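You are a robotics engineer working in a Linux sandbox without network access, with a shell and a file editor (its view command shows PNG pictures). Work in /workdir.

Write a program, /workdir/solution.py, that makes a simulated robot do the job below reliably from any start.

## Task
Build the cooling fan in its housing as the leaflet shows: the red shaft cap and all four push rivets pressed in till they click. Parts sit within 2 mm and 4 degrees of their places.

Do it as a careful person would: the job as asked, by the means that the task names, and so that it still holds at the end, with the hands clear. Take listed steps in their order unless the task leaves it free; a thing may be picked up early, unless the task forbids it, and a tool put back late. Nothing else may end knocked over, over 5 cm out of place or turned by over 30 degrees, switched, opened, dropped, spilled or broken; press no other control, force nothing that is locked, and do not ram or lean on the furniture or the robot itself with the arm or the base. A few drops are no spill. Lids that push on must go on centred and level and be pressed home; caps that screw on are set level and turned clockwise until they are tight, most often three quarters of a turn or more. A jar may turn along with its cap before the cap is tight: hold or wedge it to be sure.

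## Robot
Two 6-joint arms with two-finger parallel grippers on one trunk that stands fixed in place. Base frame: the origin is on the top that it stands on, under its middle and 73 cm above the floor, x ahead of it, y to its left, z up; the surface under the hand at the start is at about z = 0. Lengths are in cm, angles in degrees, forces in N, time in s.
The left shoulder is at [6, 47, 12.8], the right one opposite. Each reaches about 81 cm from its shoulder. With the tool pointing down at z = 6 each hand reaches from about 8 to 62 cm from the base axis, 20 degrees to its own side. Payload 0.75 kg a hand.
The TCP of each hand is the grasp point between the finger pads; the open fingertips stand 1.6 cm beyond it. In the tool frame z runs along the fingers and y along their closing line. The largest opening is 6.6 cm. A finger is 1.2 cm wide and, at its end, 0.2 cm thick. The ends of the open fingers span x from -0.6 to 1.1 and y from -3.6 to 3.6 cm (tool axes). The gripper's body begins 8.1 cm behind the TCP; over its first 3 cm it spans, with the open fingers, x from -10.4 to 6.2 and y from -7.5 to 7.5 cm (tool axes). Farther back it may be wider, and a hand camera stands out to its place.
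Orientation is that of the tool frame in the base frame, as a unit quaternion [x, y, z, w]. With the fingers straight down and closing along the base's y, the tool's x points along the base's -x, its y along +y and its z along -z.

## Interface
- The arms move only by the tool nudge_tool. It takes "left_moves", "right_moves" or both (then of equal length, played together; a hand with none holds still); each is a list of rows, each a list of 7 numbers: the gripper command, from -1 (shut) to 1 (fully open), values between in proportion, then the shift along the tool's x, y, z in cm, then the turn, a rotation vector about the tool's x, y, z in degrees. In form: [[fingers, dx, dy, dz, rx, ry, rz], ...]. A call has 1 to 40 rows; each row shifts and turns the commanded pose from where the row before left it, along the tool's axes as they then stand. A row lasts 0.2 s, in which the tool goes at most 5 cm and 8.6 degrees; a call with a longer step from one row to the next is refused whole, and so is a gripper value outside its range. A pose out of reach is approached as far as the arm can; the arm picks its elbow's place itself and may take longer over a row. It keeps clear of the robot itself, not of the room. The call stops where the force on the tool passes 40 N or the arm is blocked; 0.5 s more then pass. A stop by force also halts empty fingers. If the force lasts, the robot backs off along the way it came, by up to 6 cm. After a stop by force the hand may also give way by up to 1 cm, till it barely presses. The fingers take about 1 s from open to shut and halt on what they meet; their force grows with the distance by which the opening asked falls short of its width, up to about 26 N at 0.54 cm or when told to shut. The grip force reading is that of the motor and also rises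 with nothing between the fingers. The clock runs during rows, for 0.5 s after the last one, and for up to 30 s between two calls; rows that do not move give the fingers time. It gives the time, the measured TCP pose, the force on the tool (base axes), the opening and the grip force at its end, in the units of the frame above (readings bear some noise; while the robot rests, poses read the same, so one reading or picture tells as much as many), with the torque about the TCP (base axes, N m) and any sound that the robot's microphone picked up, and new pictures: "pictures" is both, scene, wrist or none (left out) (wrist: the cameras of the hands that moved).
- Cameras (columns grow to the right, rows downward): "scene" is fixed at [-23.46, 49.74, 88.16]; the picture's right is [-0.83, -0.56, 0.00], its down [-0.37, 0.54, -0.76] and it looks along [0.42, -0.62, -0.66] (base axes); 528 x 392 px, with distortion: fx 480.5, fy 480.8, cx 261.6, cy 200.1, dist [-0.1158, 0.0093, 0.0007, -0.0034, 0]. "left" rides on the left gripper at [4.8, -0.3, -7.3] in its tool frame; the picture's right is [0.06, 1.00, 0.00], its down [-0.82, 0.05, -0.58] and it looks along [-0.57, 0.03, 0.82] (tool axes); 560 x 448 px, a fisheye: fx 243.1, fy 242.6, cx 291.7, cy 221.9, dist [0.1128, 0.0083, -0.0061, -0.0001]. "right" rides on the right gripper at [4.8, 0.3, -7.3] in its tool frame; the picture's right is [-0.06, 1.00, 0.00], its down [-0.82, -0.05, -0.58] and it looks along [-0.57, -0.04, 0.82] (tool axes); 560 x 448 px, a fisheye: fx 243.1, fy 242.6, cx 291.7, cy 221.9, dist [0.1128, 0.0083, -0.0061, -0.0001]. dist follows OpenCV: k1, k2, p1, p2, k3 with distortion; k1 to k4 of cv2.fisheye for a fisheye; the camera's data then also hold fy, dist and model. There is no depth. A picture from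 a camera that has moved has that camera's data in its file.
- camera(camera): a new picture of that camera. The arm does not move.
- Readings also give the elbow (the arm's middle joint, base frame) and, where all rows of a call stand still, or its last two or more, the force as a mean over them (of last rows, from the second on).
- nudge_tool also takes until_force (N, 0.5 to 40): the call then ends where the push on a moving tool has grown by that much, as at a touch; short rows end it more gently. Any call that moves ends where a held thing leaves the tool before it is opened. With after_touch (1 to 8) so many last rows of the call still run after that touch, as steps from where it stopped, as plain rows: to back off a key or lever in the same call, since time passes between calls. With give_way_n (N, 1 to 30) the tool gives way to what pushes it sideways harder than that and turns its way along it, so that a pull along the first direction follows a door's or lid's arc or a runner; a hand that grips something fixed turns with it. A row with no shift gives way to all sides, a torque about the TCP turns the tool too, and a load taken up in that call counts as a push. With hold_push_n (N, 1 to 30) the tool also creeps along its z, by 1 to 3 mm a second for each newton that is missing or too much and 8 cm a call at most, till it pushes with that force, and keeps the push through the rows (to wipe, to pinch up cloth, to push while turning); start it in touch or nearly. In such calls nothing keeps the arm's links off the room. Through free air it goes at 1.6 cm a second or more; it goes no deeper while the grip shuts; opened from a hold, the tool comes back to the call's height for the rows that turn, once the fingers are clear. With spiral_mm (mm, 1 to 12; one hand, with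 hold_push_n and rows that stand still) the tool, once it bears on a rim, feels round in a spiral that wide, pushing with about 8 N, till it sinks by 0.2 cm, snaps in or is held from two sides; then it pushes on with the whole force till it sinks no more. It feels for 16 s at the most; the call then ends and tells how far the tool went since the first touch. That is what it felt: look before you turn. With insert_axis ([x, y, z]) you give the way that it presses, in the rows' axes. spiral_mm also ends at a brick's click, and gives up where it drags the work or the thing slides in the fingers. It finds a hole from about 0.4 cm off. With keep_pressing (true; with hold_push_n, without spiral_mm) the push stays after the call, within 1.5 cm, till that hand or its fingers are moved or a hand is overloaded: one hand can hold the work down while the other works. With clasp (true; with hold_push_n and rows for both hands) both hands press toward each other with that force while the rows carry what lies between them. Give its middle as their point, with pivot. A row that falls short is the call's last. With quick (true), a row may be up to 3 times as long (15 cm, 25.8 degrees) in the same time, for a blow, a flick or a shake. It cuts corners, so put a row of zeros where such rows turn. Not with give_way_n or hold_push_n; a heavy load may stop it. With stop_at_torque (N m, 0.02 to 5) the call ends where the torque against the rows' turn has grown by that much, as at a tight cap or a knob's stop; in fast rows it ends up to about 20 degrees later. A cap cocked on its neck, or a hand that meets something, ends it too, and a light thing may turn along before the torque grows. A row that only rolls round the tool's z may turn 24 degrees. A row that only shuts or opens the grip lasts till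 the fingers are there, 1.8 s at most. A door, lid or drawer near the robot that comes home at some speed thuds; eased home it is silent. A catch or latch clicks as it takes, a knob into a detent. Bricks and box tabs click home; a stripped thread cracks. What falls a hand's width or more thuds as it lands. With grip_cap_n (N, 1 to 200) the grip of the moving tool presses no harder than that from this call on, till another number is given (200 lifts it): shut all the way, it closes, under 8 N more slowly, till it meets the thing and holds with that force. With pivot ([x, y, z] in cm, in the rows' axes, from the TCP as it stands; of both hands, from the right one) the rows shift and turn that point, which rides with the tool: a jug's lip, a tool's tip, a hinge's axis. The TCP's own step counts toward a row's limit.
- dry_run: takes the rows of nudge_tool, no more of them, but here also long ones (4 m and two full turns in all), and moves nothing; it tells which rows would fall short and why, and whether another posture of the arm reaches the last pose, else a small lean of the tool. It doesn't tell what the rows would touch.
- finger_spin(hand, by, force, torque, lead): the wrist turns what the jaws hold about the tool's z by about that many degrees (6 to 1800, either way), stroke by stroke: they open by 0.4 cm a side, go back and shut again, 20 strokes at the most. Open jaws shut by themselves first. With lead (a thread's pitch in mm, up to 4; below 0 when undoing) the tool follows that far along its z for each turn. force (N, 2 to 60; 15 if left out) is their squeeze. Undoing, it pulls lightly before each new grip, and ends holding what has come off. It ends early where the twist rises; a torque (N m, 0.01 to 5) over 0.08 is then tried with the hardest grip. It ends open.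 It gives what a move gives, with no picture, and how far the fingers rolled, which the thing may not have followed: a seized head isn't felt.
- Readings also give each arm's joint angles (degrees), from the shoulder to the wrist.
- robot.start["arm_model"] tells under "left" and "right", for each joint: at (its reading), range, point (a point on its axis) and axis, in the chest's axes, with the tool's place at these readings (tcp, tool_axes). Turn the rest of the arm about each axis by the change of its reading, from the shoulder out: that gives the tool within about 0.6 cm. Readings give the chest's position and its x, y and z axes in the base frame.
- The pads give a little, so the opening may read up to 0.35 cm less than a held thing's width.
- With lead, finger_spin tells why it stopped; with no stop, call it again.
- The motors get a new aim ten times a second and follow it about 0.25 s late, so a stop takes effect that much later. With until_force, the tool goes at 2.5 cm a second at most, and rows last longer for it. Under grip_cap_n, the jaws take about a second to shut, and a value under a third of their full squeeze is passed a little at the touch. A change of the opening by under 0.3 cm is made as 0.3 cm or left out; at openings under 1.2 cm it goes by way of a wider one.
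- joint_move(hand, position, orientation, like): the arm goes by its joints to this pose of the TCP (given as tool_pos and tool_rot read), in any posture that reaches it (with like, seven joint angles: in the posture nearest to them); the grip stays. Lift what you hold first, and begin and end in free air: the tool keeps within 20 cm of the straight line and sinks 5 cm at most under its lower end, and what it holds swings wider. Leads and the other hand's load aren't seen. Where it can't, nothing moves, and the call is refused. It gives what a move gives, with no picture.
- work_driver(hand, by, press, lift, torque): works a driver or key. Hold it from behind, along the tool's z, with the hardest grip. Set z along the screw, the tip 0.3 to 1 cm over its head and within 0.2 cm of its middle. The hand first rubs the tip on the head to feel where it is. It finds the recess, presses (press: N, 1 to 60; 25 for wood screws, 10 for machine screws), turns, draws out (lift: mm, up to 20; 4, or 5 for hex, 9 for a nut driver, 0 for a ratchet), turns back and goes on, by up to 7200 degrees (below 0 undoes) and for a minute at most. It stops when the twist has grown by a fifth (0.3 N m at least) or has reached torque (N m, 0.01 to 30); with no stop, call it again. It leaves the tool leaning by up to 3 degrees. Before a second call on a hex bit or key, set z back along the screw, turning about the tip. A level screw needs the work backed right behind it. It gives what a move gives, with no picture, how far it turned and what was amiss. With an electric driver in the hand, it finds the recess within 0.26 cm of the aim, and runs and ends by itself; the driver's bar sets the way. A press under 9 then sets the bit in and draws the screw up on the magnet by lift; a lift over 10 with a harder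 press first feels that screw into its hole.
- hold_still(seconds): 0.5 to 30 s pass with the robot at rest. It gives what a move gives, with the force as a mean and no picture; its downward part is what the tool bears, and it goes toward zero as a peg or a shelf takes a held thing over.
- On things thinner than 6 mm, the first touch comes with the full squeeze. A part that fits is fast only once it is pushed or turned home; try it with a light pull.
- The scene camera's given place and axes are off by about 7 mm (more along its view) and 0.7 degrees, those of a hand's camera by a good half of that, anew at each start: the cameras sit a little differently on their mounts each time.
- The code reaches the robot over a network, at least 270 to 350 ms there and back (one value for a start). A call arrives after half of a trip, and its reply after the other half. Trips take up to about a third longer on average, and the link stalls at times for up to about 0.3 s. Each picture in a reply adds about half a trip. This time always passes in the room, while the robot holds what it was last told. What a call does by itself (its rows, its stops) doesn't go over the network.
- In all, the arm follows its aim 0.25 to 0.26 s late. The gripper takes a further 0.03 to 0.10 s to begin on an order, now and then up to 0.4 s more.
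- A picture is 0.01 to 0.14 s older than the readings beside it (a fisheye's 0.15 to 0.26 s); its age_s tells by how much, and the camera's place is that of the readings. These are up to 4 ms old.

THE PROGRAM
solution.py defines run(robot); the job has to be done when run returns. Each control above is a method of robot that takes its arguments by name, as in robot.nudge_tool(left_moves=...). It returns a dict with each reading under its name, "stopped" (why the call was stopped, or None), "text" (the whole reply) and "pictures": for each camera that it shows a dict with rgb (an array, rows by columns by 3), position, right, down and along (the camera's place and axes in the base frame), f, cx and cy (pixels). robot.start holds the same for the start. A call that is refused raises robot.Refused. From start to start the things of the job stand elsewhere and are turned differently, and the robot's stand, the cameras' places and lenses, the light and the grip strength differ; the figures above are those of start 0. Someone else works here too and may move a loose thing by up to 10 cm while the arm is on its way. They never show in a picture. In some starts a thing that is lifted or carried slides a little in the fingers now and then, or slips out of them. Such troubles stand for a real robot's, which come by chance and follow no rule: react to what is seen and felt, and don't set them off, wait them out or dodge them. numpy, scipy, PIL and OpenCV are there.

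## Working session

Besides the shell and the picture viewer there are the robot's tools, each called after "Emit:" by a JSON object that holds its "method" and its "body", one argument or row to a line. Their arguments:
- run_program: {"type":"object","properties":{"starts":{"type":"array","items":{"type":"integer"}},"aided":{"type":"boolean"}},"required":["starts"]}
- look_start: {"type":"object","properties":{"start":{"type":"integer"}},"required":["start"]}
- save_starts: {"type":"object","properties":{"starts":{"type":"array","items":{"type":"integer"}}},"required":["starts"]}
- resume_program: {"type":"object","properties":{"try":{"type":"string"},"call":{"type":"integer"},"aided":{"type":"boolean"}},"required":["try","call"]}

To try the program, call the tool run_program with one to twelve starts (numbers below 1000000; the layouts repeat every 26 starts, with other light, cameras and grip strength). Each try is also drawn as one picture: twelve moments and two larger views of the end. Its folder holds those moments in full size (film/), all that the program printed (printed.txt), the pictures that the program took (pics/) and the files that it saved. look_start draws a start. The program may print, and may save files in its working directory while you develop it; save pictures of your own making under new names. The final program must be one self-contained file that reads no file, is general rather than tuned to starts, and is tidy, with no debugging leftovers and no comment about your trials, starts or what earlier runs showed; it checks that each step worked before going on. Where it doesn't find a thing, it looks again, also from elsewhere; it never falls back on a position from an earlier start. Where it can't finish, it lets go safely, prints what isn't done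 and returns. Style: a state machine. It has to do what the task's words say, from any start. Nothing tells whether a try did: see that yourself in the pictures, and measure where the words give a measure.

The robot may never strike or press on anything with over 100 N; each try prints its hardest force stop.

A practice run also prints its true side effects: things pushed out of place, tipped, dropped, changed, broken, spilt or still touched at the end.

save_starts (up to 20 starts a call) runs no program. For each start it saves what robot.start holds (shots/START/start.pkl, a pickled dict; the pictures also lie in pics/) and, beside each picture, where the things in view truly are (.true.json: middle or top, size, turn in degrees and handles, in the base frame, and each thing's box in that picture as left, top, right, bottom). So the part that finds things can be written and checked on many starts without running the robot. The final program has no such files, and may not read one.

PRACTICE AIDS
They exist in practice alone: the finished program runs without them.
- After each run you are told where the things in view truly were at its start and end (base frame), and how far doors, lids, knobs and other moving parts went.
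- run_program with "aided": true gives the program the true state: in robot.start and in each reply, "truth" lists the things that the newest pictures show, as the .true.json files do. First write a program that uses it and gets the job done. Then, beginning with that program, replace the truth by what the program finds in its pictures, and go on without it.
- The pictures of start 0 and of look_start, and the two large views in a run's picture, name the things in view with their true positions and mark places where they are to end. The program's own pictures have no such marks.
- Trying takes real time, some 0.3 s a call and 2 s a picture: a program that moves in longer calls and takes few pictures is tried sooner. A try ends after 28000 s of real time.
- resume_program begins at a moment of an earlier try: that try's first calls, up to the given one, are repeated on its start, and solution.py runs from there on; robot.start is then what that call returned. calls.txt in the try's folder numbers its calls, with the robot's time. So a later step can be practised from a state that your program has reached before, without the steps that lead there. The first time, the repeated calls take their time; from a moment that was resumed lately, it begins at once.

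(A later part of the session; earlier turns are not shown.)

```bash
cd /workdir && cat src/20_picture.py src/30_models.py
```

```text
# ---------------------------------------------------------------------------
# Pictures, and fitting edge models to them
# ---------------------------------------------------------------------------

GREY, BLUE, RED, CREAM = range(4)
CHANNEL_MIX = np.array([[1 / 3, 1 / 3, 1 / 3], [-1, 0, 1], [1, -1, 0], [2.0, -0.5, -0.5]], np.float32)
POINT, TANGENT, OUTWARD, SIGN, CHANNEL = slice(0, 3), slice(3, 6), slice(6, 9), 9, 10


class View:
    """One fisheye picture of the right hand's camera."""

    def __init__(self, picture, opening):
        self.rgb = np.asarray(picture["rgb"])
        self.focal = np.array([picture["f"], picture["fy"]])
        self.centre = np.array([picture["cx"], picture["cy"]])
        self.distortion = np.asarray(picture["dist"])
        axes = np.column_stack([picture["right"], picture["down"], picture["along"]])
        self.read_pose = pose(Rotation.from_matrix(axes).as_matrix(), picture["position"])
        self.opening = opening
        self.camera = self.read_pose
        self.size = np.array(self.rgb.shape[1::-1])
        rows, columns = np.indices(self.rgb.shape[:2])
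        radius = np.hypot(columns - self.centre[0], rows - self.centre[1])
        self.blind = (radius > 1.15 * self.focal[0]) | (rows < 3) | (rows >= self.size[1] - 3)
        self.blind |= (columns < 3) | (columns >= self.size[0] - 3)
        self.hidden = self.blind.copy()
        self.colour = self._balanced(~self.blind & (rows < 0.45 * self.size[1]))
        self.channels = np.moveaxis(self.colour @ CHANNEL_MIX.T, -1, 0).copy()

    def _balanced(self, region):
        """The picture scaled so that its plain grey surfaces read (1, 1, 1)."""
        colour = cv2.GaussianBlur(self.rgb.astype(np.float32), (0, 0), 0.7)
        sample = colour[region][::5]
        level = sample.mean(1)
        plain = np.ptp(sample, axis=1) < 0.35 * level
        if plain.sum() > 200:
            sample, level = sample[plain], level[plain]
        return colour / np.maximum(np.median(sample[level >= np.median(level)], axis=0), 1)

    def pixels(self, points):
        """Picture positions of points given in the camera's frame."""
        aside = np.hypot(points[..., 0], points[..., 1]) + 1e-9
        angle = np.arctan2(aside, points[..., 2])
        bent = angle * np.polyval(np.r_[self.distortion[3::-1], 1], np.minimum(angle, 1.5) ** 2)
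        return points[..., :2] * (bent / aside)[..., None] * self.focal + self.centre

    def project(self, points):
        return self.pixels(carry(inverse(self.camera), points))

    def indices(self, pixels):
        index = np.clip(np.round(pixels), 0, self.size - 1).astype(int)
        return index[..., 1], index[..., 0]

    def sees(self, points):
        return ~self.hidden[self.indices(self.project(points))]

    def cover(self, pixels, margin=3):
        """Mark a polygon of the picture as hidden."""
        mask = np.zeros(self.hidden.shape, np.uint8)
        outline = [np.round(pixels).astype(np.int32)]
        cv2.fillPoly(mask, outline, 1)
        cv2.polylines(mask, outline, True, 1, 2 * margin + 1)
        self.hidden = self.hidden | (mask > 0)

    def plan(self, xs, ys, z):
        """The picture laid onto a level plane: colours by (x, y), and where they are valid."""
        grid = np.stack(np.broadcast_arrays(xs[:, None], ys[None, :], z), -1)
        pixels = self.project(grid).astype(np.float32)
        colour = cv2.remap(self.colour, pixels[..., 0], pixels[..., 1], cv2.INTER_LINEAR)
        return colour, ~self.hidden[self.indices(pixels)]


def edges(points, tangents, outwards, sign, channel):
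    """Edge samples. sign: +1 where the channel rises outward, -1 where it falls, 0 for either."""
    count = len(points)
    return np.c_[points, np.broadcast_to(tangents, (count, 3)), np.broadcast_to(outwards, (count, 3)),
                 np.full(count, sign), np.full(count, channel)]


def ring(radius, z, count, sign, channel=GREY, centre=(0, 0)):
    angles = (np.arange(count) + 0.5) * 2 * np.pi / count
    out = np.c_[np.cos(angles), np.sin(angles), 0 * angles]
    return edges(out * radius + [*centre, z], np.cross(Z, out), out, sign, channel)


def segment(start, end, outward, count, sign, channel=GREY):
    start, end = np.asarray(start, float), np.asarray(end, float)
    along = (np.arange(count)[:, None] + 0.5) / count
    return edges(start + (end - start) * along, unit(end - start), outward, sign, channel)


def moved(model, a):
    rotation = a[:3, :3].T
    return np.c_[carry(a, model[:, POINT]), model[:, TANGENT] @ rotation, model[:, OUTWARD] @ rotation, model[:, SIGN:]]


def fourfold(*parts):
    return np.vstack([moved(np.vstack(parts), turn(Z * 90 * k)) for k in range(4)])


def traced(view, model, mask):
    """Pixels and outward normals of edges given in the camera's frame, and which are in sight."""
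    at = view.pixels(model[:, POINT])
    along = unit(view.pixels(model[:, POINT] + 0.01 * model[:, TANGENT]) - at)
    normal = along[:, ::-1] * [1, -1]
    outward = view.pixels(model[:, POINT] + 0.01 * model[:, OUTWARD]) - at
    normal *= np.where((normal * outward).sum(1) < 0, -1, 1)[:, None]
    return at, normal, ~mask[view.indices(at)]


def profiles(view, model, at, normal, offsets):
    """Contrast across each edge, in its expected sense, at the offsets along its normal."""
    spread = normal[:, ::-1] * [1, -1]
    step = offsets[1] - offsets[0]
    wider = np.r_[offsets[0] - step, offsets, offsets[-1] + step]
    where = (at[:, None, None] + normal[:, None, None] * wider[None, :, None, None]
             + spread[:, None, None] * np.array([-1.0, 0.0, 1.0])[None, None, :, None])
    channel = np.broadcast_to(model[:, CHANNEL, None, None], where.shape[:-1])
    values = ndimage.map_coordinates(view.channels, [channel, where[..., 1], where[..., 0]], order=1, mode="nearest")
    level = ndimage.map_coordinates(view.channels[GREY], [at[:, 1], at[:, 0]], order=1, mode="nearest")
    values = values.mean(2)
    slope = (values[:, 2:] - values[:, :-2]) / (2 * step) / (0.3 + 0.7 * level[:, None])
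    return np.where(model[:, SIGN, None] == 0, np.abs(slope), slope * model[:, SIGN, None])


def edge_offsets(view, model, at, normal, reach):
    """Distance in pixels from each edge sample to its match in the picture, and the match's contrast."""
    offsets = np.arange(-reach - 0.5, reach + 0.51, 0.5)
    slope = profiles(view, model, at, normal, offsets)
    before, here, after = slope[:, :-2], slope[:, 1:-1], slope[:, 2:]
    appeal = np.where((here > before) & (here >= after), np.sqrt(np.maximum(here, 0)), 0)
    best = (appeal * np.exp(-0.5 * (offsets[1:-1] / reach) ** 2)).argmax(1)
    pick = np.arange(len(model)), best
    bend = np.minimum(before[pick] - 2 * here[pick] + after[pick], -1e-9)
    fine = np.clip(0.25 * (before[pick] - after[pick]) / bend, -0.25, 0.25)
    return offsets[1:-1][best] + fine, appeal[pick] ** 2


class Fit:
    """A fitted pose, how well the picture fixes it, and how many of the edges in sight agree."""

    def __init__(self, where, information, matched, in_sight):
        self.pose = where
        self.information = information
        self.matched = matched
        self.share = matched / max(in_sight, 1)

    def good(self, share, matched):
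        return self.share >= share and self.matched >= matched


def fit_pose(views, model, start, spread, reaches=(4, 3, 2, 2), prior=None, cameras=None, unmasked=False):
    """Pose that lays a model's edges on the pictures.

    model(view, eye) gives the edges in sight from the point eye of its own frame; spread is how far the
    pose is expected to lie from prior (x, y, z, and turns about them); cameras replaces the views' poses.
    """
    prior = start if prior is None else prior
    cameras = cameras or [view.camera for view in views]
    stiffness = np.diag(1 / np.asarray(spread, float) ** 2)
    where = start
    for reach in reaches:
        rows, misses, trust, in_sight = [], [], [], 0
        for view, camera in zip(views, cameras):
            local = inverse(camera) @ where
            seen = moved(model(view, inverse(local)[:3, 3]), local)
            at, normal, clear = traced(view, seen, view.blind if unmasked else view.hidden)
            seen, at, normal = seen[clear], at[clear], normal[clear]
            miss, contrast = edge_offsets(view, seen, at, normal, reach)
            pull = np.stack([((view.pixels(seen[:, POINT] + 0.01 * axis) - at) * normal).sum(1) / 0.01
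                             for axis in (X, Y, Z)], 1) @ camera[:3, :3].T
            lever = carry(camera, seen[:, POINT]) - where[:3, 3]
            rows.append(np.c_[pull, np.radians(np.cross(lever, pull))])
            misses.append(miss)
            trust.append(np.clip((contrast - 0.008) / 0.03, 0, 1))
            in_sight += len(seen)
        rows, misses, trust = np.vstack(rows), np.concatenate(misses), np.concatenate(trust)
        step = np.zeros(6)
        for scale in (0.6 * reach, 0.4 * reach, 0.3 * reach, 0.3 * reach):
            weights = trust / (1 + ((misses - rows @ step) / scale) ** 2) ** 2 / 0.5
            information = rows.T @ (rows * weights[:, None])
            step = np.linalg.solve(information + stiffness,
                                   rows.T @ (weights * misses) - stiffness @ difference(where, prior))
        where = displaced(where, step)
    matched = np.sum((trust > 0.15) & (np.abs(misses - rows @ step) < 0.8))
    return Fit(where, information, int(matched), in_sight)


def best_guesses(view, model, guesses, window, count=3, camera=None, unmasked=False):
    """Slide each guessed pose across the picture, up to window pixels; the poses whose edges lie best."""
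    camera = view.camera if camera is None else camera
    smooth = [cv2.GaussianBlur(channel, (0, 0), 1.0) for channel in view.channels]
    scale = 1 / (0.3 + 0.7 * smooth[GREY])
    slopes = np.array([np.stack(np.gradient(channel)[::-1], -1) * scale[..., None] for channel in smooth])
    mask = view.blind if unmasked else view.hidden
    steps = np.arange(-window, window + 0.1, 1.0 if window <= 8 else 2.0)
    slides = np.stack(np.meshgrid(steps, steps), -1).reshape(-1, 2)
    found = []
    for guess in guesses:
        local = inverse(camera) @ guess
        seen = moved(model(view, inverse(local)[:3, 3]), local)
        at, normal, _ = traced(view, seen, mask)
        index = view.indices(at + slides[:, None])
        slope = (slopes[(seen[:, CHANNEL].astype(int),) + index] * normal).sum(-1)
        slope = np.where(seen[:, SIGN] == 0, 0.5 * np.abs(slope), slope * seen[:, SIGN])
        scores = (np.tanh(slope / 0.04) * ~mask[index]).sum(1)
        middle = seen[:, POINT].mean(0)
        across = np.linalg.svd(middle[None])[2][1:]
        rate = np.stack([view.pixels(middle + 0.01 * axis) - view.pixels(middle) for axis in across], 1) / 0.01
        slide = np.linalg.solve(rate, slides[scores.argmax()]) @ across
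        found.append((scores.max(), shift(*camera[:3, :3] @ slide) @ guess))
    return [guess for _, guess in sorted(found, key=lambda item: -item[0])[:count]]


# ---------------------------------------------------------------------------
# Shapes of the parts and of the fingers
# ---------------------------------------------------------------------------

HOUSING_HALF = 6.2
HOUSING_TOP = 3.77
BORE_RADIUS = 5.72
HOLE_OFFSET = 5.25
SHAFT_TOP = 4.2

ROTOR_RADIUS = 5.4
HUB_RADIUS = 2.0
HUB_TOP = 2.4
BLADE_TOP = 1.7

GUARD_RADIUS = 5.7
GUARD_TOP = 1.4
EAR_TOP = 0.3
KNOB_RADIUS = 1.7
KNOB_TOP = 2.7

CAP_RADIUS = 0.8
CAP_TOP = 1.1

FLANGE_RADIUS = 0.65
HEAD_RADIUS = 0.6
HEAD_TOP = 0.9
SHANK_RADIUS = 0.22
SHANK_LENGTH = 1.2


def sight_radius(model, eye, z):
    """How far from the axis each edge's line of sight passes through the height z."""
    points = model[:, POINT]
    crossing = points + (eye - points) * ((z - points[:, 2]) / (eye[2] - points[:, 2]))[:, None]
    return np.hypot(crossing[:, 0], crossing[:, 1])


def facing(model, eye):
    """Cosine by which each edge's outward side faces the eye."""
    return (model[:, OUTWARD] * unit(eye - model[:, POINT])).sum(1)


def flanks(eye, lower, upper, count, sign, channel):
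    """The two outline edges of a round body between two (radius, z) points of its profile."""
    toward = unit(eye * [1, 1, 0])
    lean = min(lower[0] / max(np.hypot(eye[0], eye[1]), 1e-6), 1.0)
    sides = [toward * lean + side * np.cross(Z, toward) * np.sqrt(1 - lean ** 2) for side in (1, -1)]
    return np.vstack([segment(out * lower[0] + Z * lower[1], out * upper[0] + Z * upper[1], out, count, sign, channel)
                      for out in sides])


def finger_corners(opening):
    """The near and far inner corners of the +y fingertip, and the two outline edges that run back from it."""
    inner = TIP + Y * opening / 2
    return (inner + X * TIP_HALF_WIDTH, inner - X * TIP_HALF_WIDTH,
            np.array([0.199, 0.443, -1.0]), np.array([-0.352, 0.097, -1.0]))


def finger_edges(view, eye):
    near, far, outer, inner = finger_corners(view.opening)
    back = near + Y * TIP_THICKNESS
    one = np.vstack([segment(near - 0.15 * X, far + 0.15 * X, -Y, 6, 1),
                     segment(far + 0.2 * inner, far + 4.0 * inner, -Y, 20, 1),
                     segment(back + 0.15 * outer, back + 2.6 * outer, Z, 20, 1)])
    return np.vstack([one, moved(one, pose(np.diag([1, -1, 1])))])


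def finger_outlines(opening):
    """For each finger, tool-frame points along the border of what it hides from the camera."""
    near, far, outer, inner = finger_corners(opening)
    back = near + Y * TIP_THICKNESS
    shoulder = back + 3.6 * outer
    border = np.vstack([shoulder + np.outer([30, 12, 8, 5, 3, 1.5], Y), back + np.outer(np.linspace(3.6, 0, 5), outer),
                        near, far + np.outer(np.linspace(0, 13, 9), inner), far + 13 * inner + 30 * Y])
    return border, border * [1, -1, 1]


HOUSING_FRAME = fourfold(ring(0.21, HOUSING_TOP, 10, 1, centre=(HOLE_OFFSET, HOLE_OFFSET)),
                         segment([HOUSING_HALF, -4.3, HOUSING_TOP], [HOUSING_HALF, 4.3, HOUSING_TOP], X, 18, 0))
HOUSING_FEET = fourfold(segment([HOUSING_HALF, -5.6, 0], [HOUSING_HALF, 5.6, 0], X, 14, 0))
BORE_RIM = ring(BORE_RADIUS, HOUSING_TOP, 84, 1)
BORE_INSIDE = np.vstack([ring(BORE_RADIUS, 0, 48, 0), ring(1.85, 0.8, 24, -1, RED)])


def frame_edges(view, eye):
    """The housing's outside, in sight whatever has been put into it."""
    return np.vstack([HOUSING_FRAME, BORE_RIM, HOUSING_FEET[facing(HOUSING_FEET, eye) > 0.15]])


def housing_edges(view, eye):
    inside = BORE_INSIDE[sight_radius(BORE_INSIDE, eye, HOUSING_TOP) < BORE_RADIUS - 0.2]
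    return np.vstack([frame_edges(view, eye), inside])
```

```bash
cd /workdir && cat src/40_calibration.py dev/lib.py dev/base0.py dev/mont.py survey.py; cat solution.py
```

```text
# ---------------------------------------------------------------------------
# Where the hand and its camera truly are
# ---------------------------------------------------------------------------

JOINT_SPREAD = np.array([0.05, 1.0, 1.0, 3.0, 3.0, 3.0])
MOUNT_SPREAD = np.array([0.4, 0.4, 0.4, 0.4, 0.4, 0.4])
READING_NOISE = np.array([0.04, 0.04, 0.04, 0.1, 0.1, 0.1])


def whitener(information, noise):
    """Matrix that scales a pose error to standard deviations."""
    covariance = np.linalg.inv(information + 1e-3 * np.eye(6)) + np.diag(np.square(noise))
    return np.linalg.inv(np.linalg.cholesky(covariance))


class Calibration:
    """Errors of the joint readings and of the camera's mount, learnt from things that lie on the table."""

    def __init__(self, arm, given_mount):
        self.arm = arm
        self.given_mount = given_mount
        self.mount = given_mount
        self.offsets = np.zeros(6)
        self.finger_fit = None
        self.landmarks = []
        self.sightings = []

    def read_joints(self, view):
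        return self.arm.joints(view.read_pose @ inverse(self.given_mount))

    def tool(self, joints):
        return self.arm.tool(joints + self.offsets)

    def joints(self, tools):
        return self.arm.joints(tools) - self.offsets

    def place(self, view):
        """Give a view its true camera pose and mask the fingers in it."""
        view.tool = self.tool(self.read_joints(view))
        view.camera = view.tool @ self.mount
        view.hidden = view.blind
        for outline in finger_outlines(view.opening):
            view.cover(view.pixels(carry(inverse(self.mount), outline)))
        return view

    def learn_fingers(self, views):
        """Fix the mount by the outline of the fingers; False if it is not found."""
        mounts = [self.mount] * len(views)
        starts = best_guesses(views[0], finger_edges, [shift(*step * unit(TIP - self.mount[:3, 3]))
                                                       for step in np.arange(-0.9, 1.0, 0.3)],
                              24, 3, self.mount, unmasked=True)
        fits = [fit_pose(views, finger_edges, start, [1, 1, 1, 0.4, 0.4, 0.4], (5, 4, 3, 2, 2), np.eye(4), mounts, True)
                for start in starts]
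        best = max(fits, key=lambda fit: fit.matched)
        if not best.good(0.5, 60):
            return False
        self.finger_fit = (inverse(self.mount) @ best.pose, whitener(best.information, [0.01] * 3 + [0.15] * 3))
        self.mount = inverse(self.finger_fit[0])
        return True

    def add_landmark(self, where):
        self.landmarks.append(np.r_[where[:2, 3], heading(where[:3, 0])])
        return len(self.landmarks) - 1

    def landmark(self, index):
        x, y, yaw = self.landmarks[index]
        return placed(x, y, 0, yaw)

    def add_sighting(self, index, view, fit):
        self.sightings.append((index, self.read_joints(view), inverse(view.camera) @ fit.pose,
                               whitener(fit.information, READING_NOISE)))

    def solve(self):
        def residuals(values):
            mount = displaced(self.given_mount, values[6:12])
            parts = [values[:6] / JOINT_SPREAD, values[6:12] / MOUNT_SPREAD]
            if self.finger_fit is not None:
                parts.append(self.finger_fit[1] @ difference(mount @ self.finger_fit[0], np.eye(4)))
            for index, joints, seen, weight in self.sightings:
                x, y, yaw = values[12 + 3 * index:15 + 3 * index]
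                parts.append(weight @ difference(self.arm.tool(joints + values[:6]) @ mount @ seen, placed(x, y, 0, yaw)))
            return np.concatenate(parts)

        start = np.r_[self.offsets, difference(self.mount, self.given_mount), np.ravel(self.landmarks)]
        result = least_squares(residuals, start, loss="soft_l1", f_scale=2.0, max_nfev=15)
        self.offsets = result.x[:6]
        self.mount = displaced(self.given_mount, result.x[6:12])
        self.landmarks = list(result.x[12:].reshape(-1, 3))
        return result.fun
import glob,pickle,os,json,time,sys
os.environ.setdefault('OMP_NUM_THREADS','1'); os.environ.setdefault('OPENBLAS_NUM_THREADS','1')
exec(''.join(open(f).read() for f in sorted(glob.glob('/workdir/src/[0-8]*.py'))))
np.set_printoptions(precision=2,suppress=True,linewidth=170)
def rpose(o,h='right'): return pose(Rotation.from_quat(o[h+'_tool_rot']).as_matrix(),o[h+'_tool_pos'])
def load(run):
    log=pickle.load(open(f'/workdir/runs/{run}/log.pkl','rb')); out=[]; last=None
    for n,k,o in log:
        if 'right_tool_pos' in o: last=o
        if 'right' in o.get('pictures',{}):
            c=View(o['pictures']['right'],last['right_grip_width']); c.rd=last; out.append(c)
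    return out,log
def overlay(view,model,where,camera=None,sc=2,half=None,gamma=.75,txt=''):
    local=inverse(view.camera if camera is None else camera)@where; E=moved(model(view,inverse(local)[:3,3]),local); at,n,ok=traced(view,E,view.hidden)
    miss,con=edge_offsets(view,E,at,n,2)
    im=cv2.resize((255*np.clip(view.rgb[:,:,::-1]/255.,0,1)**gamma).astype(np.uint8),None,fx=sc,fy=sc,interpolation=cv2.INTER_CUBIC)
    for u,o,m,c in zip(at,ok,miss,con):
        x,y=np.round((u+.5)*sc-1).astype(int)
        if 0<=x<im.shape[1] and 0<=y<im.shape[0]: im[y:y+2,x:x+2]=(0,255,255) if not o else (0,255,0) if abs(m)<.8 and c>.0125 else (0,0,255)
    if half:
        c=(at.min(0)+at.max(0))/2*sc; h=int(half*sc); im=np.pad(im,((h,h),(h,h),(0,0))); x,y=np.clip(c.astype(int),0,np.array(im.shape[1::-1])-2*h); im=im[y:y+2*h,x:x+2*h].copy()
    cv2.putText(im,txt,(3,12),0,.45,(0,255,255),1)
    return im
def sheet(ims,cols,fn='/tmp/a.png'):
    h=max(i.shape[0] for i in ims);w=max(i.shape[1] for i in ims)
    ims=[np.pad(i,((0,h-i.shape[0]),(0,w-i.shape[1]),(0,0))) for i in ims]
    while len(ims)%cols: ims.append(np.zeros_like(ims[0]))
    cv2.imwrite(fn,np.vstack([np.hstack(ims[i:i+cols]) for i in range(0,len(ims),cols)]))
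import numpy as np, pickle, time, os
from scipy.spatial.transform import Rotation as Rot
np.set_printoptions(precision=2,suppress=True,linewidth=160)
DOWN=np.diag([-1.,1,-1])
def rz(a): return Rot.from_euler('z',a,degrees=True).as_matrix()
def ry(a): return Rot.from_euler('y',a,degrees=True).as_matrix()
def rx(a): return Rot.from_euler('x',a,degrees=True).as_matrix()
class Dev:
    def __init__(s,robot):
        s.r=robot; s.last=robot.start; s.log=[('start',None,robot.start)]; s.grip={'left':1,'right':1}
    def pose(s,h='right'):
        return np.array(s.last[h+'_tool_pos']),Rot.from_quat(s.last[h+'_tool_rot']).as_matrix()
    def call(s,name,tag='',**k):
        try: o=getattr(s.r,name)(**k)
        except s.r.Refused as e:
            print('REFUSED',name,e); return None
        s.log.append((name,k,o))
        if 'right_tool_pos' in o: s.last=o
        return o
    def rows(s,p0,R0,p,R,g,step=3,ang=6):
        rv=Rot.from_matrix(R0.T@R).as_rotvec(degrees=True)
        n=int(max(1,np.ceil(np.linalg.norm(p-p0)/step),np.ceil(np.linalg.norm(rv)/ang)))
        out=[];Rc=R0
        for i in range(n):
            out.append([g]+list(Rc.T@(p-p0)/n)+list(rv/n)); Rc=Rc@Rot.from_rotvec(rv/n,degrees=True).as_matrix()
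        return [[float(v) for v in r] for r in out]
    def go(s,p,R,h='right',g=None,pics='none',step=3,ang=6,**k):
        if g is not None: s.grip[h]=g
        p=np.array(p,float); p0,R0=s.pose(h)
        rows=s.rows(p0,R0,p,R,s.grip[h],step,ang)
        o=s.call('nudge_tool',**{h+'_moves':rows},pictures=pics,**k)
        p1,R1=s.pose(h)
        print('go',p,'err',p1-p,Rot.from_matrix(R1@R.T).as_rotvec(degrees=True),'F',s.last[h+'_ft_force'],'t',s.last['t'],o and o['stopped'])
        return o
    def save(s):
        pickle.dump(s.log,open('log.pkl','wb'))
    def init(s):
        s.cmd={h:s.pose(h) for h in('left','right')}; s.track=[]
    def go2(s,p,R,h='right',g=None,step=3,ang=6,pad=0,say=True,**k):
        if g is not None: s.grip[h]=g
        p=np.array(p,float)
        rows=s.rows(*s.cmd[h],p,R,s.grip[h],step,ang)+[[s.grip[h],0,0,0,0,0,0]]*pad
        o=s.call('nudge_tool',**{h+'_moves':rows},pictures='none',**k); s.cmd[h]=(p,R)
        p1,R1=s.pose(h); o['cmd']=(h,p,R); o.pop('truth',None)
        if say: print('go',p,'err',p1-p,Rot.from_matrix(R1@R.T).as_rotvec(degrees=True),o['stopped'],[l for l in o['text'].split('\n') if 'short' in l])
        return o
import sys,cv2,numpy as np
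# usage: mont.py out cols scale [rot] [crop=x0,y0,x1,y1] files
out,cols,sc=sys.argv[1],int(sys.argv[2]),float(sys.argv[3]); a=sys.argv[4:]
rot='rot' in a; crop=[x for x in a if x.startswith('crop=')]; gam=[x for x in a if x.startswith('gamma=')]
fs=[x for x in a if x.endswith('.png')]
ims=[]
for f in fs:
    im=cv2.imread(f)
    if crop:
        x0,y0,x1,y1=map(int,crop[0][5:].split(',')); im=im[y0:y1,x0:x1]
    if rot: im=im[::-1,::-1]
    if gam: im=(255*(im/255.)**float(gam[0][6:])).astype(np.uint8)
    im=cv2.resize(im,None,fx=sc,fy=sc,interpolation=cv2.INTER_CUBIC if sc>1 else cv2.INTER_AREA)
    cv2.putText(im,f.split('/')[-1][:-4],(3,12),0,0.45,(0,255,255),1)
    ims.append(im)
h=max(i.shape[0] for i in ims);w=max(i.shape[1] for i in ims)
ims=[np.pad(i,((0,h-i.shape[0]),(0,w-i.shape[1]),(0,0))) for i in ims]
while len(ims)%cols: ims.append(np.zeros_like(ims[0]))
cv2.imwrite(out,np.vstack([np.hstack(ims[i:i+cols]) for i in range(0,len(ims),cols)]))
import json,pickle,numpy as np,cv2
for s in range(26):
    seen={}
    for c in ['scene','right','left']:
        for t in json.load(open(f'shots/{s}/pics/000_{c}.true.json'))['things']:
            seen[(t['name'],tuple(t['centre']))]=t
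    d=pickle.load(open(f'shots/{s}/start.pkl','rb'))
    print('---',s,d['left_tool_pos'],d['right_tool_pos'],d['pictures']['scene']['position'],d['chest position'])
    for (n,c),t in sorted(seen.items()):
        if any(k in n for k in ['fan','guard','shaft','rivet']):
            print('  ',n,c,t['size'],t['yaw'],t['tilt'],t['foot_top_z'], {k:v for k,v in t.items() if k not in('name','centre','size','yaw','tilt','foot_top_z','box')} or '')
    print('   others:',sorted(set(n for n,c in seen if not any(k in n for k in ['fan','guard','shaft','rivet']))))
ims=[pickle.load(open(f'shots/{s}/start.pkl','rb'))['pictures']['scene']['rgb'] for s in range(26)]
for k in range(3):
    l=ims[k*9:k*9+9]
    while len(l)<9:l.append(np.zeros_like(ims[0]))
    cv2.imwrite(f'/tmp/scenes{k}.png',np.vstack([np.hstack(l[i*3:i*3+3]) for i in range(3)])[:,:,::-1])
import numpy as np, pickle, time, os
from scipy.spatial.transform import Rotation as Rot
np.set_printoptions(precision=2,suppress=True,linewidth=160)
DOWN=np.diag([-1.,1,-1])
def rz(a): return Rot.from_euler('z',a,degrees=True).as_matrix()
def ry(a): return Rot.from_euler('y',a,degrees=True).as_matrix()
def rx(a): return Rot.from_euler('x',a,degrees=True).as_matrix()
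class Dev:
    def __init__(s,robot):
        s.r=robot; s.last=robot.start; s.log=[('start',None,robot.start)]; s.grip={'left':1,'right':1}
    def pose(s,h='right'):
        return np.array(s.last[h+'_tool_pos']),Rot.from_quat(s.last[h+'_tool_rot']).as_matrix()
    def call(s,name,tag='',**k):
        try: o=getattr(s.r,name)(**k)
        except s.r.Refused as e:
            print('REFUSED',name,e); return None
        s.log.append((name,k,o))
        if 'right_tool_pos' in o: s.last=o
        return o
    def rows(s,p0,R0,p,R,g,step=3,ang=6):
        rv=Rot.from_matrix(R0.T@R).as_rotvec(degrees=True)
        n=int(max(1,np.ceil(np.linalg.norm(p-p0)/step),np.ceil(np.linalg.norm(rv)/ang)))
        out=[];Rc=R0
        for i in range(n):
            out.append([g]+list(Rc.T@(p-p0)/n)+list(rv/n)); Rc=Rc@Rot.from_rotvec(rv/n,degrees=True).as_matrix()
        return [[float(v) for v in r] for r in out]
    def go(s,p,R,h='right',g=None,pics='none',step=3,ang=6,**k):
        if g is not None: s.grip[h]=g
        p=np.array(p,float); p0,R0=s.pose(h)
        rows=s.rows(p0,R0,p,R,s.grip[h],step,ang)
        o=s.call('nudge_tool',**{h+'_moves':rows},pictures=pics,**k)
        p1,R1=s.pose(h)
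        print('go',p,'err',p1-p,Rot.from_matrix(R1@R.T).as_rotvec(degrees=True),'F',s.last[h+'_ft_force'],'t',s.last['t'],o and o['stopped'])
        return o
    def save(s):
        pickle.dump(s.log,open('log.pkl','wb'))
    def init(s):
        s.cmd={h:s.pose(h) for h in('left','right')}; s.track=[]
    def go2(s,p,R,h='right',g=None,step=3,ang=6,pad=0,say=True,**k):
        if g is not None: s.grip[h]=g
        p=np.array(p,float)
        rows=s.rows(*s.cmd[h],p,R,s.grip[h],step,ang)+[[s.grip[h],0,0,0,0,0,0]]*pad
        o=s.call('nudge_tool',**{h+'_moves':rows},pictures='none',**k); s.cmd[h]=(p,R)
        p1,R1=s.pose(h); o['cmd']=(h,p,R); o.pop('truth',None)
        if say: print('go',p,'err',p1-p,Rot.from_matrix(R1@R.T).as_rotvec(degrees=True),o['stopped'],[l for l in o['text'].split('\n') if 'short' in l])
        return o
import re
def run(robot):
    d=Dev(robot); d.init(); f=open('out.txt','w')
    d.go2([30,-18,14],rz(0)@DOWN,say=False)
    def scan(y,z,R):
        p0,R0=d.cmd['right']; a=np.array([28,y,z]); b=np.array([-2,y,z])
        rows=[[1]+list(R0.T@(a-p0))+list(Rot.from_matrix(R0.T@R).as_rotvec(degrees=True)),[1]+list(R.T@(b-a))+[0,0,0]]
        t=d.call('dry_run',right_moves=[[float(v) for v in r] for r in rows])['text']
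        m=re.search(r'\(row (\d): (.*?); short by ([\d.]+)',t)
        if not m: return '  ok  '
        return ('%5.1f'%(float(m[3])-2) if m[1]=='2' else '   r1')+('b' if 'body' in m[2] else 'j' if 'joint' in m[2] else '?')
    ys=list(range(-36,13,4))
    print('y       ',' '.join('%6d'%y for y in ys),file=f)
    for z,t in [(1.8,0),(5,0),(8,0),(12,0),(18,0),(30,0),(1.8,15),(1.8,30),(1.8,45),(1.8,60),(6,30),(1.8,-20)]:
        print('z%4.1f t%3d'%(z,t),' '.join(scan(y,z,ry(t)@DOWN) for y in ys),file=f)
    for az in (45,-45,90):
        print('az%3d t 30'%az,' '.join(scan(y,1.8,rz(az)@ry(30)@rz(-az)@DOWN) for y in ys),file=f)
    f.close()
```

View /workdir/start0/pics/000_scene.png

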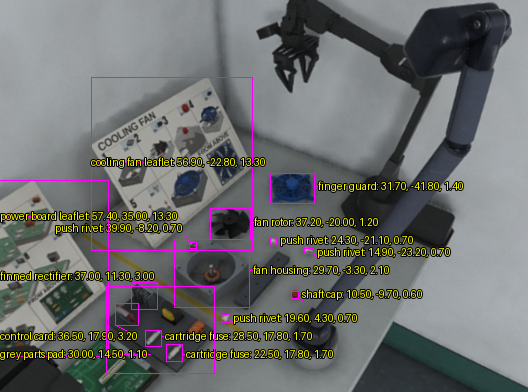

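```bash
cd /workdir && ls runs/004_start0/pics runs/005_start0/pics runs/006_start0/pics | grep png | tr '\n' ' '; python survey.py | head -40
```

```text
000_left.png 000_right.png 000_scene.png 006_right.png 008_right.png 010_right.png 012_right.png 016_right.png 018_right.png 022_right.png 024_right.png 028_right.png 030_right.png 034_right.png 036_right.png 039_right.png 042_right.png 073_right.png 076_right.png 000_left.png 000_right.png 000_scene.png 003_right.png 006_right.png 008_right.png 010_right.png 013_right.png 016_right.png 020_right.png 022_right.png 024_right.png 027_right.png 029_right.png 033_right.png 035_right.png 038_right.png 040_right.png 042_right.png 045_right.png 048_right.png 051_right.png 053_right.png 056_right.png 059_right.png 062_right.png 064_right.png 070_right.png 000_left.png 000_right.png 000_scene.png 049_left.png 050_right.png 053_left.png 057_left.png 059_left.png 060_right.png 067_right.png 069_right.png 072_right.png 074_right.png 077_right.png 079_right.png 081_right.png 084_right.png 086_right.png 089_right.png 091_right.png 094_right.png 096_right.png 099_right.png 101_right.png 104_right.png 107_right.png 109_right.png 112_right.png 114_right.png 116_right.png 119_right.png 121_right.png 124_right.png 126_right.png 129_right.png 132_right.png 135_right.png 139_right.png 142_right.png 145_right.png 149_right.png --- 0 [39.44, 47.19, 20.18] [33.55, -46.15, 31.89] [-23.46  49.74  88.16] [0.0, -0.0, 12.8]
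   cooling fan leaflet (56.9, -22.8, 13.3) [42.0, 19.3, 26.5] -91.0 0 [0.0, 26.5] 
   fan housing (29.7, -3.3, 2.1) [12.4, 12.4, 4.2] 82.0 0 [0.0, 4.2] 
   fan rotor (37.2, -20.0, 1.2) [10.7, 10.8, 2.4] -90.0 0 [0.0, 2.4] 
   finger guard (31.7, -41.8, 1.4) [11.8, 11.8, 2.7] -52.0 0 [0.0, 2.7] 
   push rivet (14.9, -23.2, 0.7) [1.3, 1.3, 2.1] -159.0 90 [0.0, 1.3] 
   push rivet (19.6, 4.3, 0.7) [1.3, 1.3, 2.1] -92.0 90 [0.0, 1.3] 
   push rivet (24.3, -21.1, 0.7) [1.3, 1.3, 2.1] -47.0 90 [0.0, 1.3] 
   push rivet (39.9, -8.2, 0.7) [1.3, 1.3, 2.1] -178.0 90 [0.0, 1.3] 
   shaft cap (10.5, -9.7, 0.6) [1.6, 1.6, 1.1] 146.0 0 [0.0, 1.1] 
   others: ['cartridge fuse', 'control card', 'finned rectifier', 'grey parts pad', 'pink parts pad', 'power board leaflet']
--- 1 [39.59, 47.12, 25.62] [34.49, -41.21, 26.33] [-21.58  49.04  97.07] [-0.02, 0.0, 12.8]
   cooling fan leaflet (60.2, -33.9, 13.3) [42.0, 19.3, 26.5] -86.0 0 [0.0, 26.5] 
   fan housing (36.0, -10.5, 2.1) [12.4, 12.4, 4.2] -90.0 0 [0.0, 4.2] 
   fan rotor (38.8, -25.9, 1.2) [10.7, 10.8, 2.4] -76.0 0 [0.0, 2.4] 
   finger guard (37.0, -42.3, 1.4) [11.8, 11.8, 2.7] 120.0 0 [0.0, 2.7] 
   push rivet (15.5, -20.0, 0.7) [1.3, 1.3, 2.1] 73.0 90 [0.0, 1.3] 
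   push rivet (27.8, -12.8, 0.7) [1.3, 1.3, 2.1] -54.0 90 [0.0, 1.3] 
   push rivet (35.7, -1.2, 0.7) [1.3, 1.3, 2.1] -90.0 90 [0.0, 1.3] 
   push rivet (45.2, -1.1, 0.7) [1.3, 1.3, 2.1] 149.0 90 [0.0, 1.3] 
   rivet rack (24.0, -14.0, 0.8) [18.0, 3.6, 1.5] -90.0 0 [0.0, 1.5] 
   shaft cap (10.3, -18.9, 0.6) [1.6, 1.6, 1.1] -50.0 0 [0.0, 1.1] 
   others: ['cartridge fuse', 'contact tip rack', 'control card', 'pink parts pad', 'power board leaflet']
--- 2 [39.52, 46.92, 23.73] [33.53, -45.79, 24.42] [-31.55  57.96  71.  ] [-0.01, -0.0, 12.8]
   cooling fan leaflet (57.3, -23.9, 13.3) [42.0, 19.3, 26.5] -90.0 0 [0.0, 26.5] 
   fan housing (36.1, -6.6, 2.1) [12.4, 12.4, 4.2] -102.0 0 [0.0, 4.2] 
   fan rotor (33.9, -21.7, 1.2) [10.7, 10.8, 2.4] -90.0 0 [0.0, 2.4] 
   finger guard (26.7, -39.0, 1.4) [11.8, 11.8, 2.7] -42.0 0 [0.0, 2.7] 
   push rivet (21.8, -24.4, 0.7) [1.3, 1.3, 2.1] 152.0 90 [0.0, 1.3] 
   push rivet (23.2, -7.2, 0.7) [1.3, 1.3, 2.1] 146.0 90 [0.0, 1.3] 
   push rivet (38.9, 3.7, 0.7) [1.3, 1.3, 2.1] 87.0 90 [0.0, 1.3] 
   push rivet (41.8, -34.2, 0.7) [1.3, 1.3, 2.1] 91.0 90 [0.0, 1.3] 
   shaft cap (11.5, -7.0, 0.6) [1.6, 1.6, 1.1] 160.0 0 [0.0, 1.1] 
   others: ['cartridge fuse', 'control card', 'finned rectifier', 'grey parts pad', 'pink parts pad', 'power board leaflet']
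--- 3 [39.65, 47.1, 29.82] [29.29, -29.91, 30.52] [-40.06  60.11  69.09] [0.01, 0.02, 12.78]
   cooling fan leaflet (57.1, -26.6, 13.3) [42.0, 19.3, 26.5] -91.0 0 [0.0, 26.5] 
   fan housing (32.7, -8.9, 2.1) [12.4, 12.4, 4.2] 110.0 0 [0.0, 4.2] 
   fan rotor (32.2, -24.9, 1.2) [10.7, 10.8, 2.4] -104.0 0 [0.0, 2.4] 
   finger guard (27.6, -41.6, 1.4) [11.8, 11.8, 2.7] 1.0 0 [0.0, 2.7] 
   push rivet (11.6, -8.5, 0.7) [1.3, 1.3, 2.1] 150.0 90 [0.0, 1.3] Traceback (most recent call last):
  File "/workdir/survey.py", line 8, in <module>
    print('---',s,d['left_tool_pos'],d['right_tool_pos'],d['pictures']['scene']['position'],d['chest position'])
    ~~~~~^^^^^^^^^^^^^^^^^^^^^^^^^^^^^^^^^^^^^^^^^^^^^^^^^^^^^^^^^^^^^^^^^^^^^^^^^^^^^^^^^^^^^^^^^^^^^^^^^^^^^^^
BrokenPipeError: [Errno 32] Broken pipe
```

```bash
cd /workdir && python dev/mont.py /tmp/a.png 4 0.7 gamma=0.8 runs/004_start0/pics/0{06,08,10,12,16,18,22,24,28,30,34,36,39,42,73,76}_right.png && python dev/mont.py /tmp/b.png 4 0.7 gamma=0.8 runs/005_start0/pics/0{03,06,08,10,13,16,20,22,24,27,29,33,35,38,40,42}_right.png
```

```text
(no output)
```

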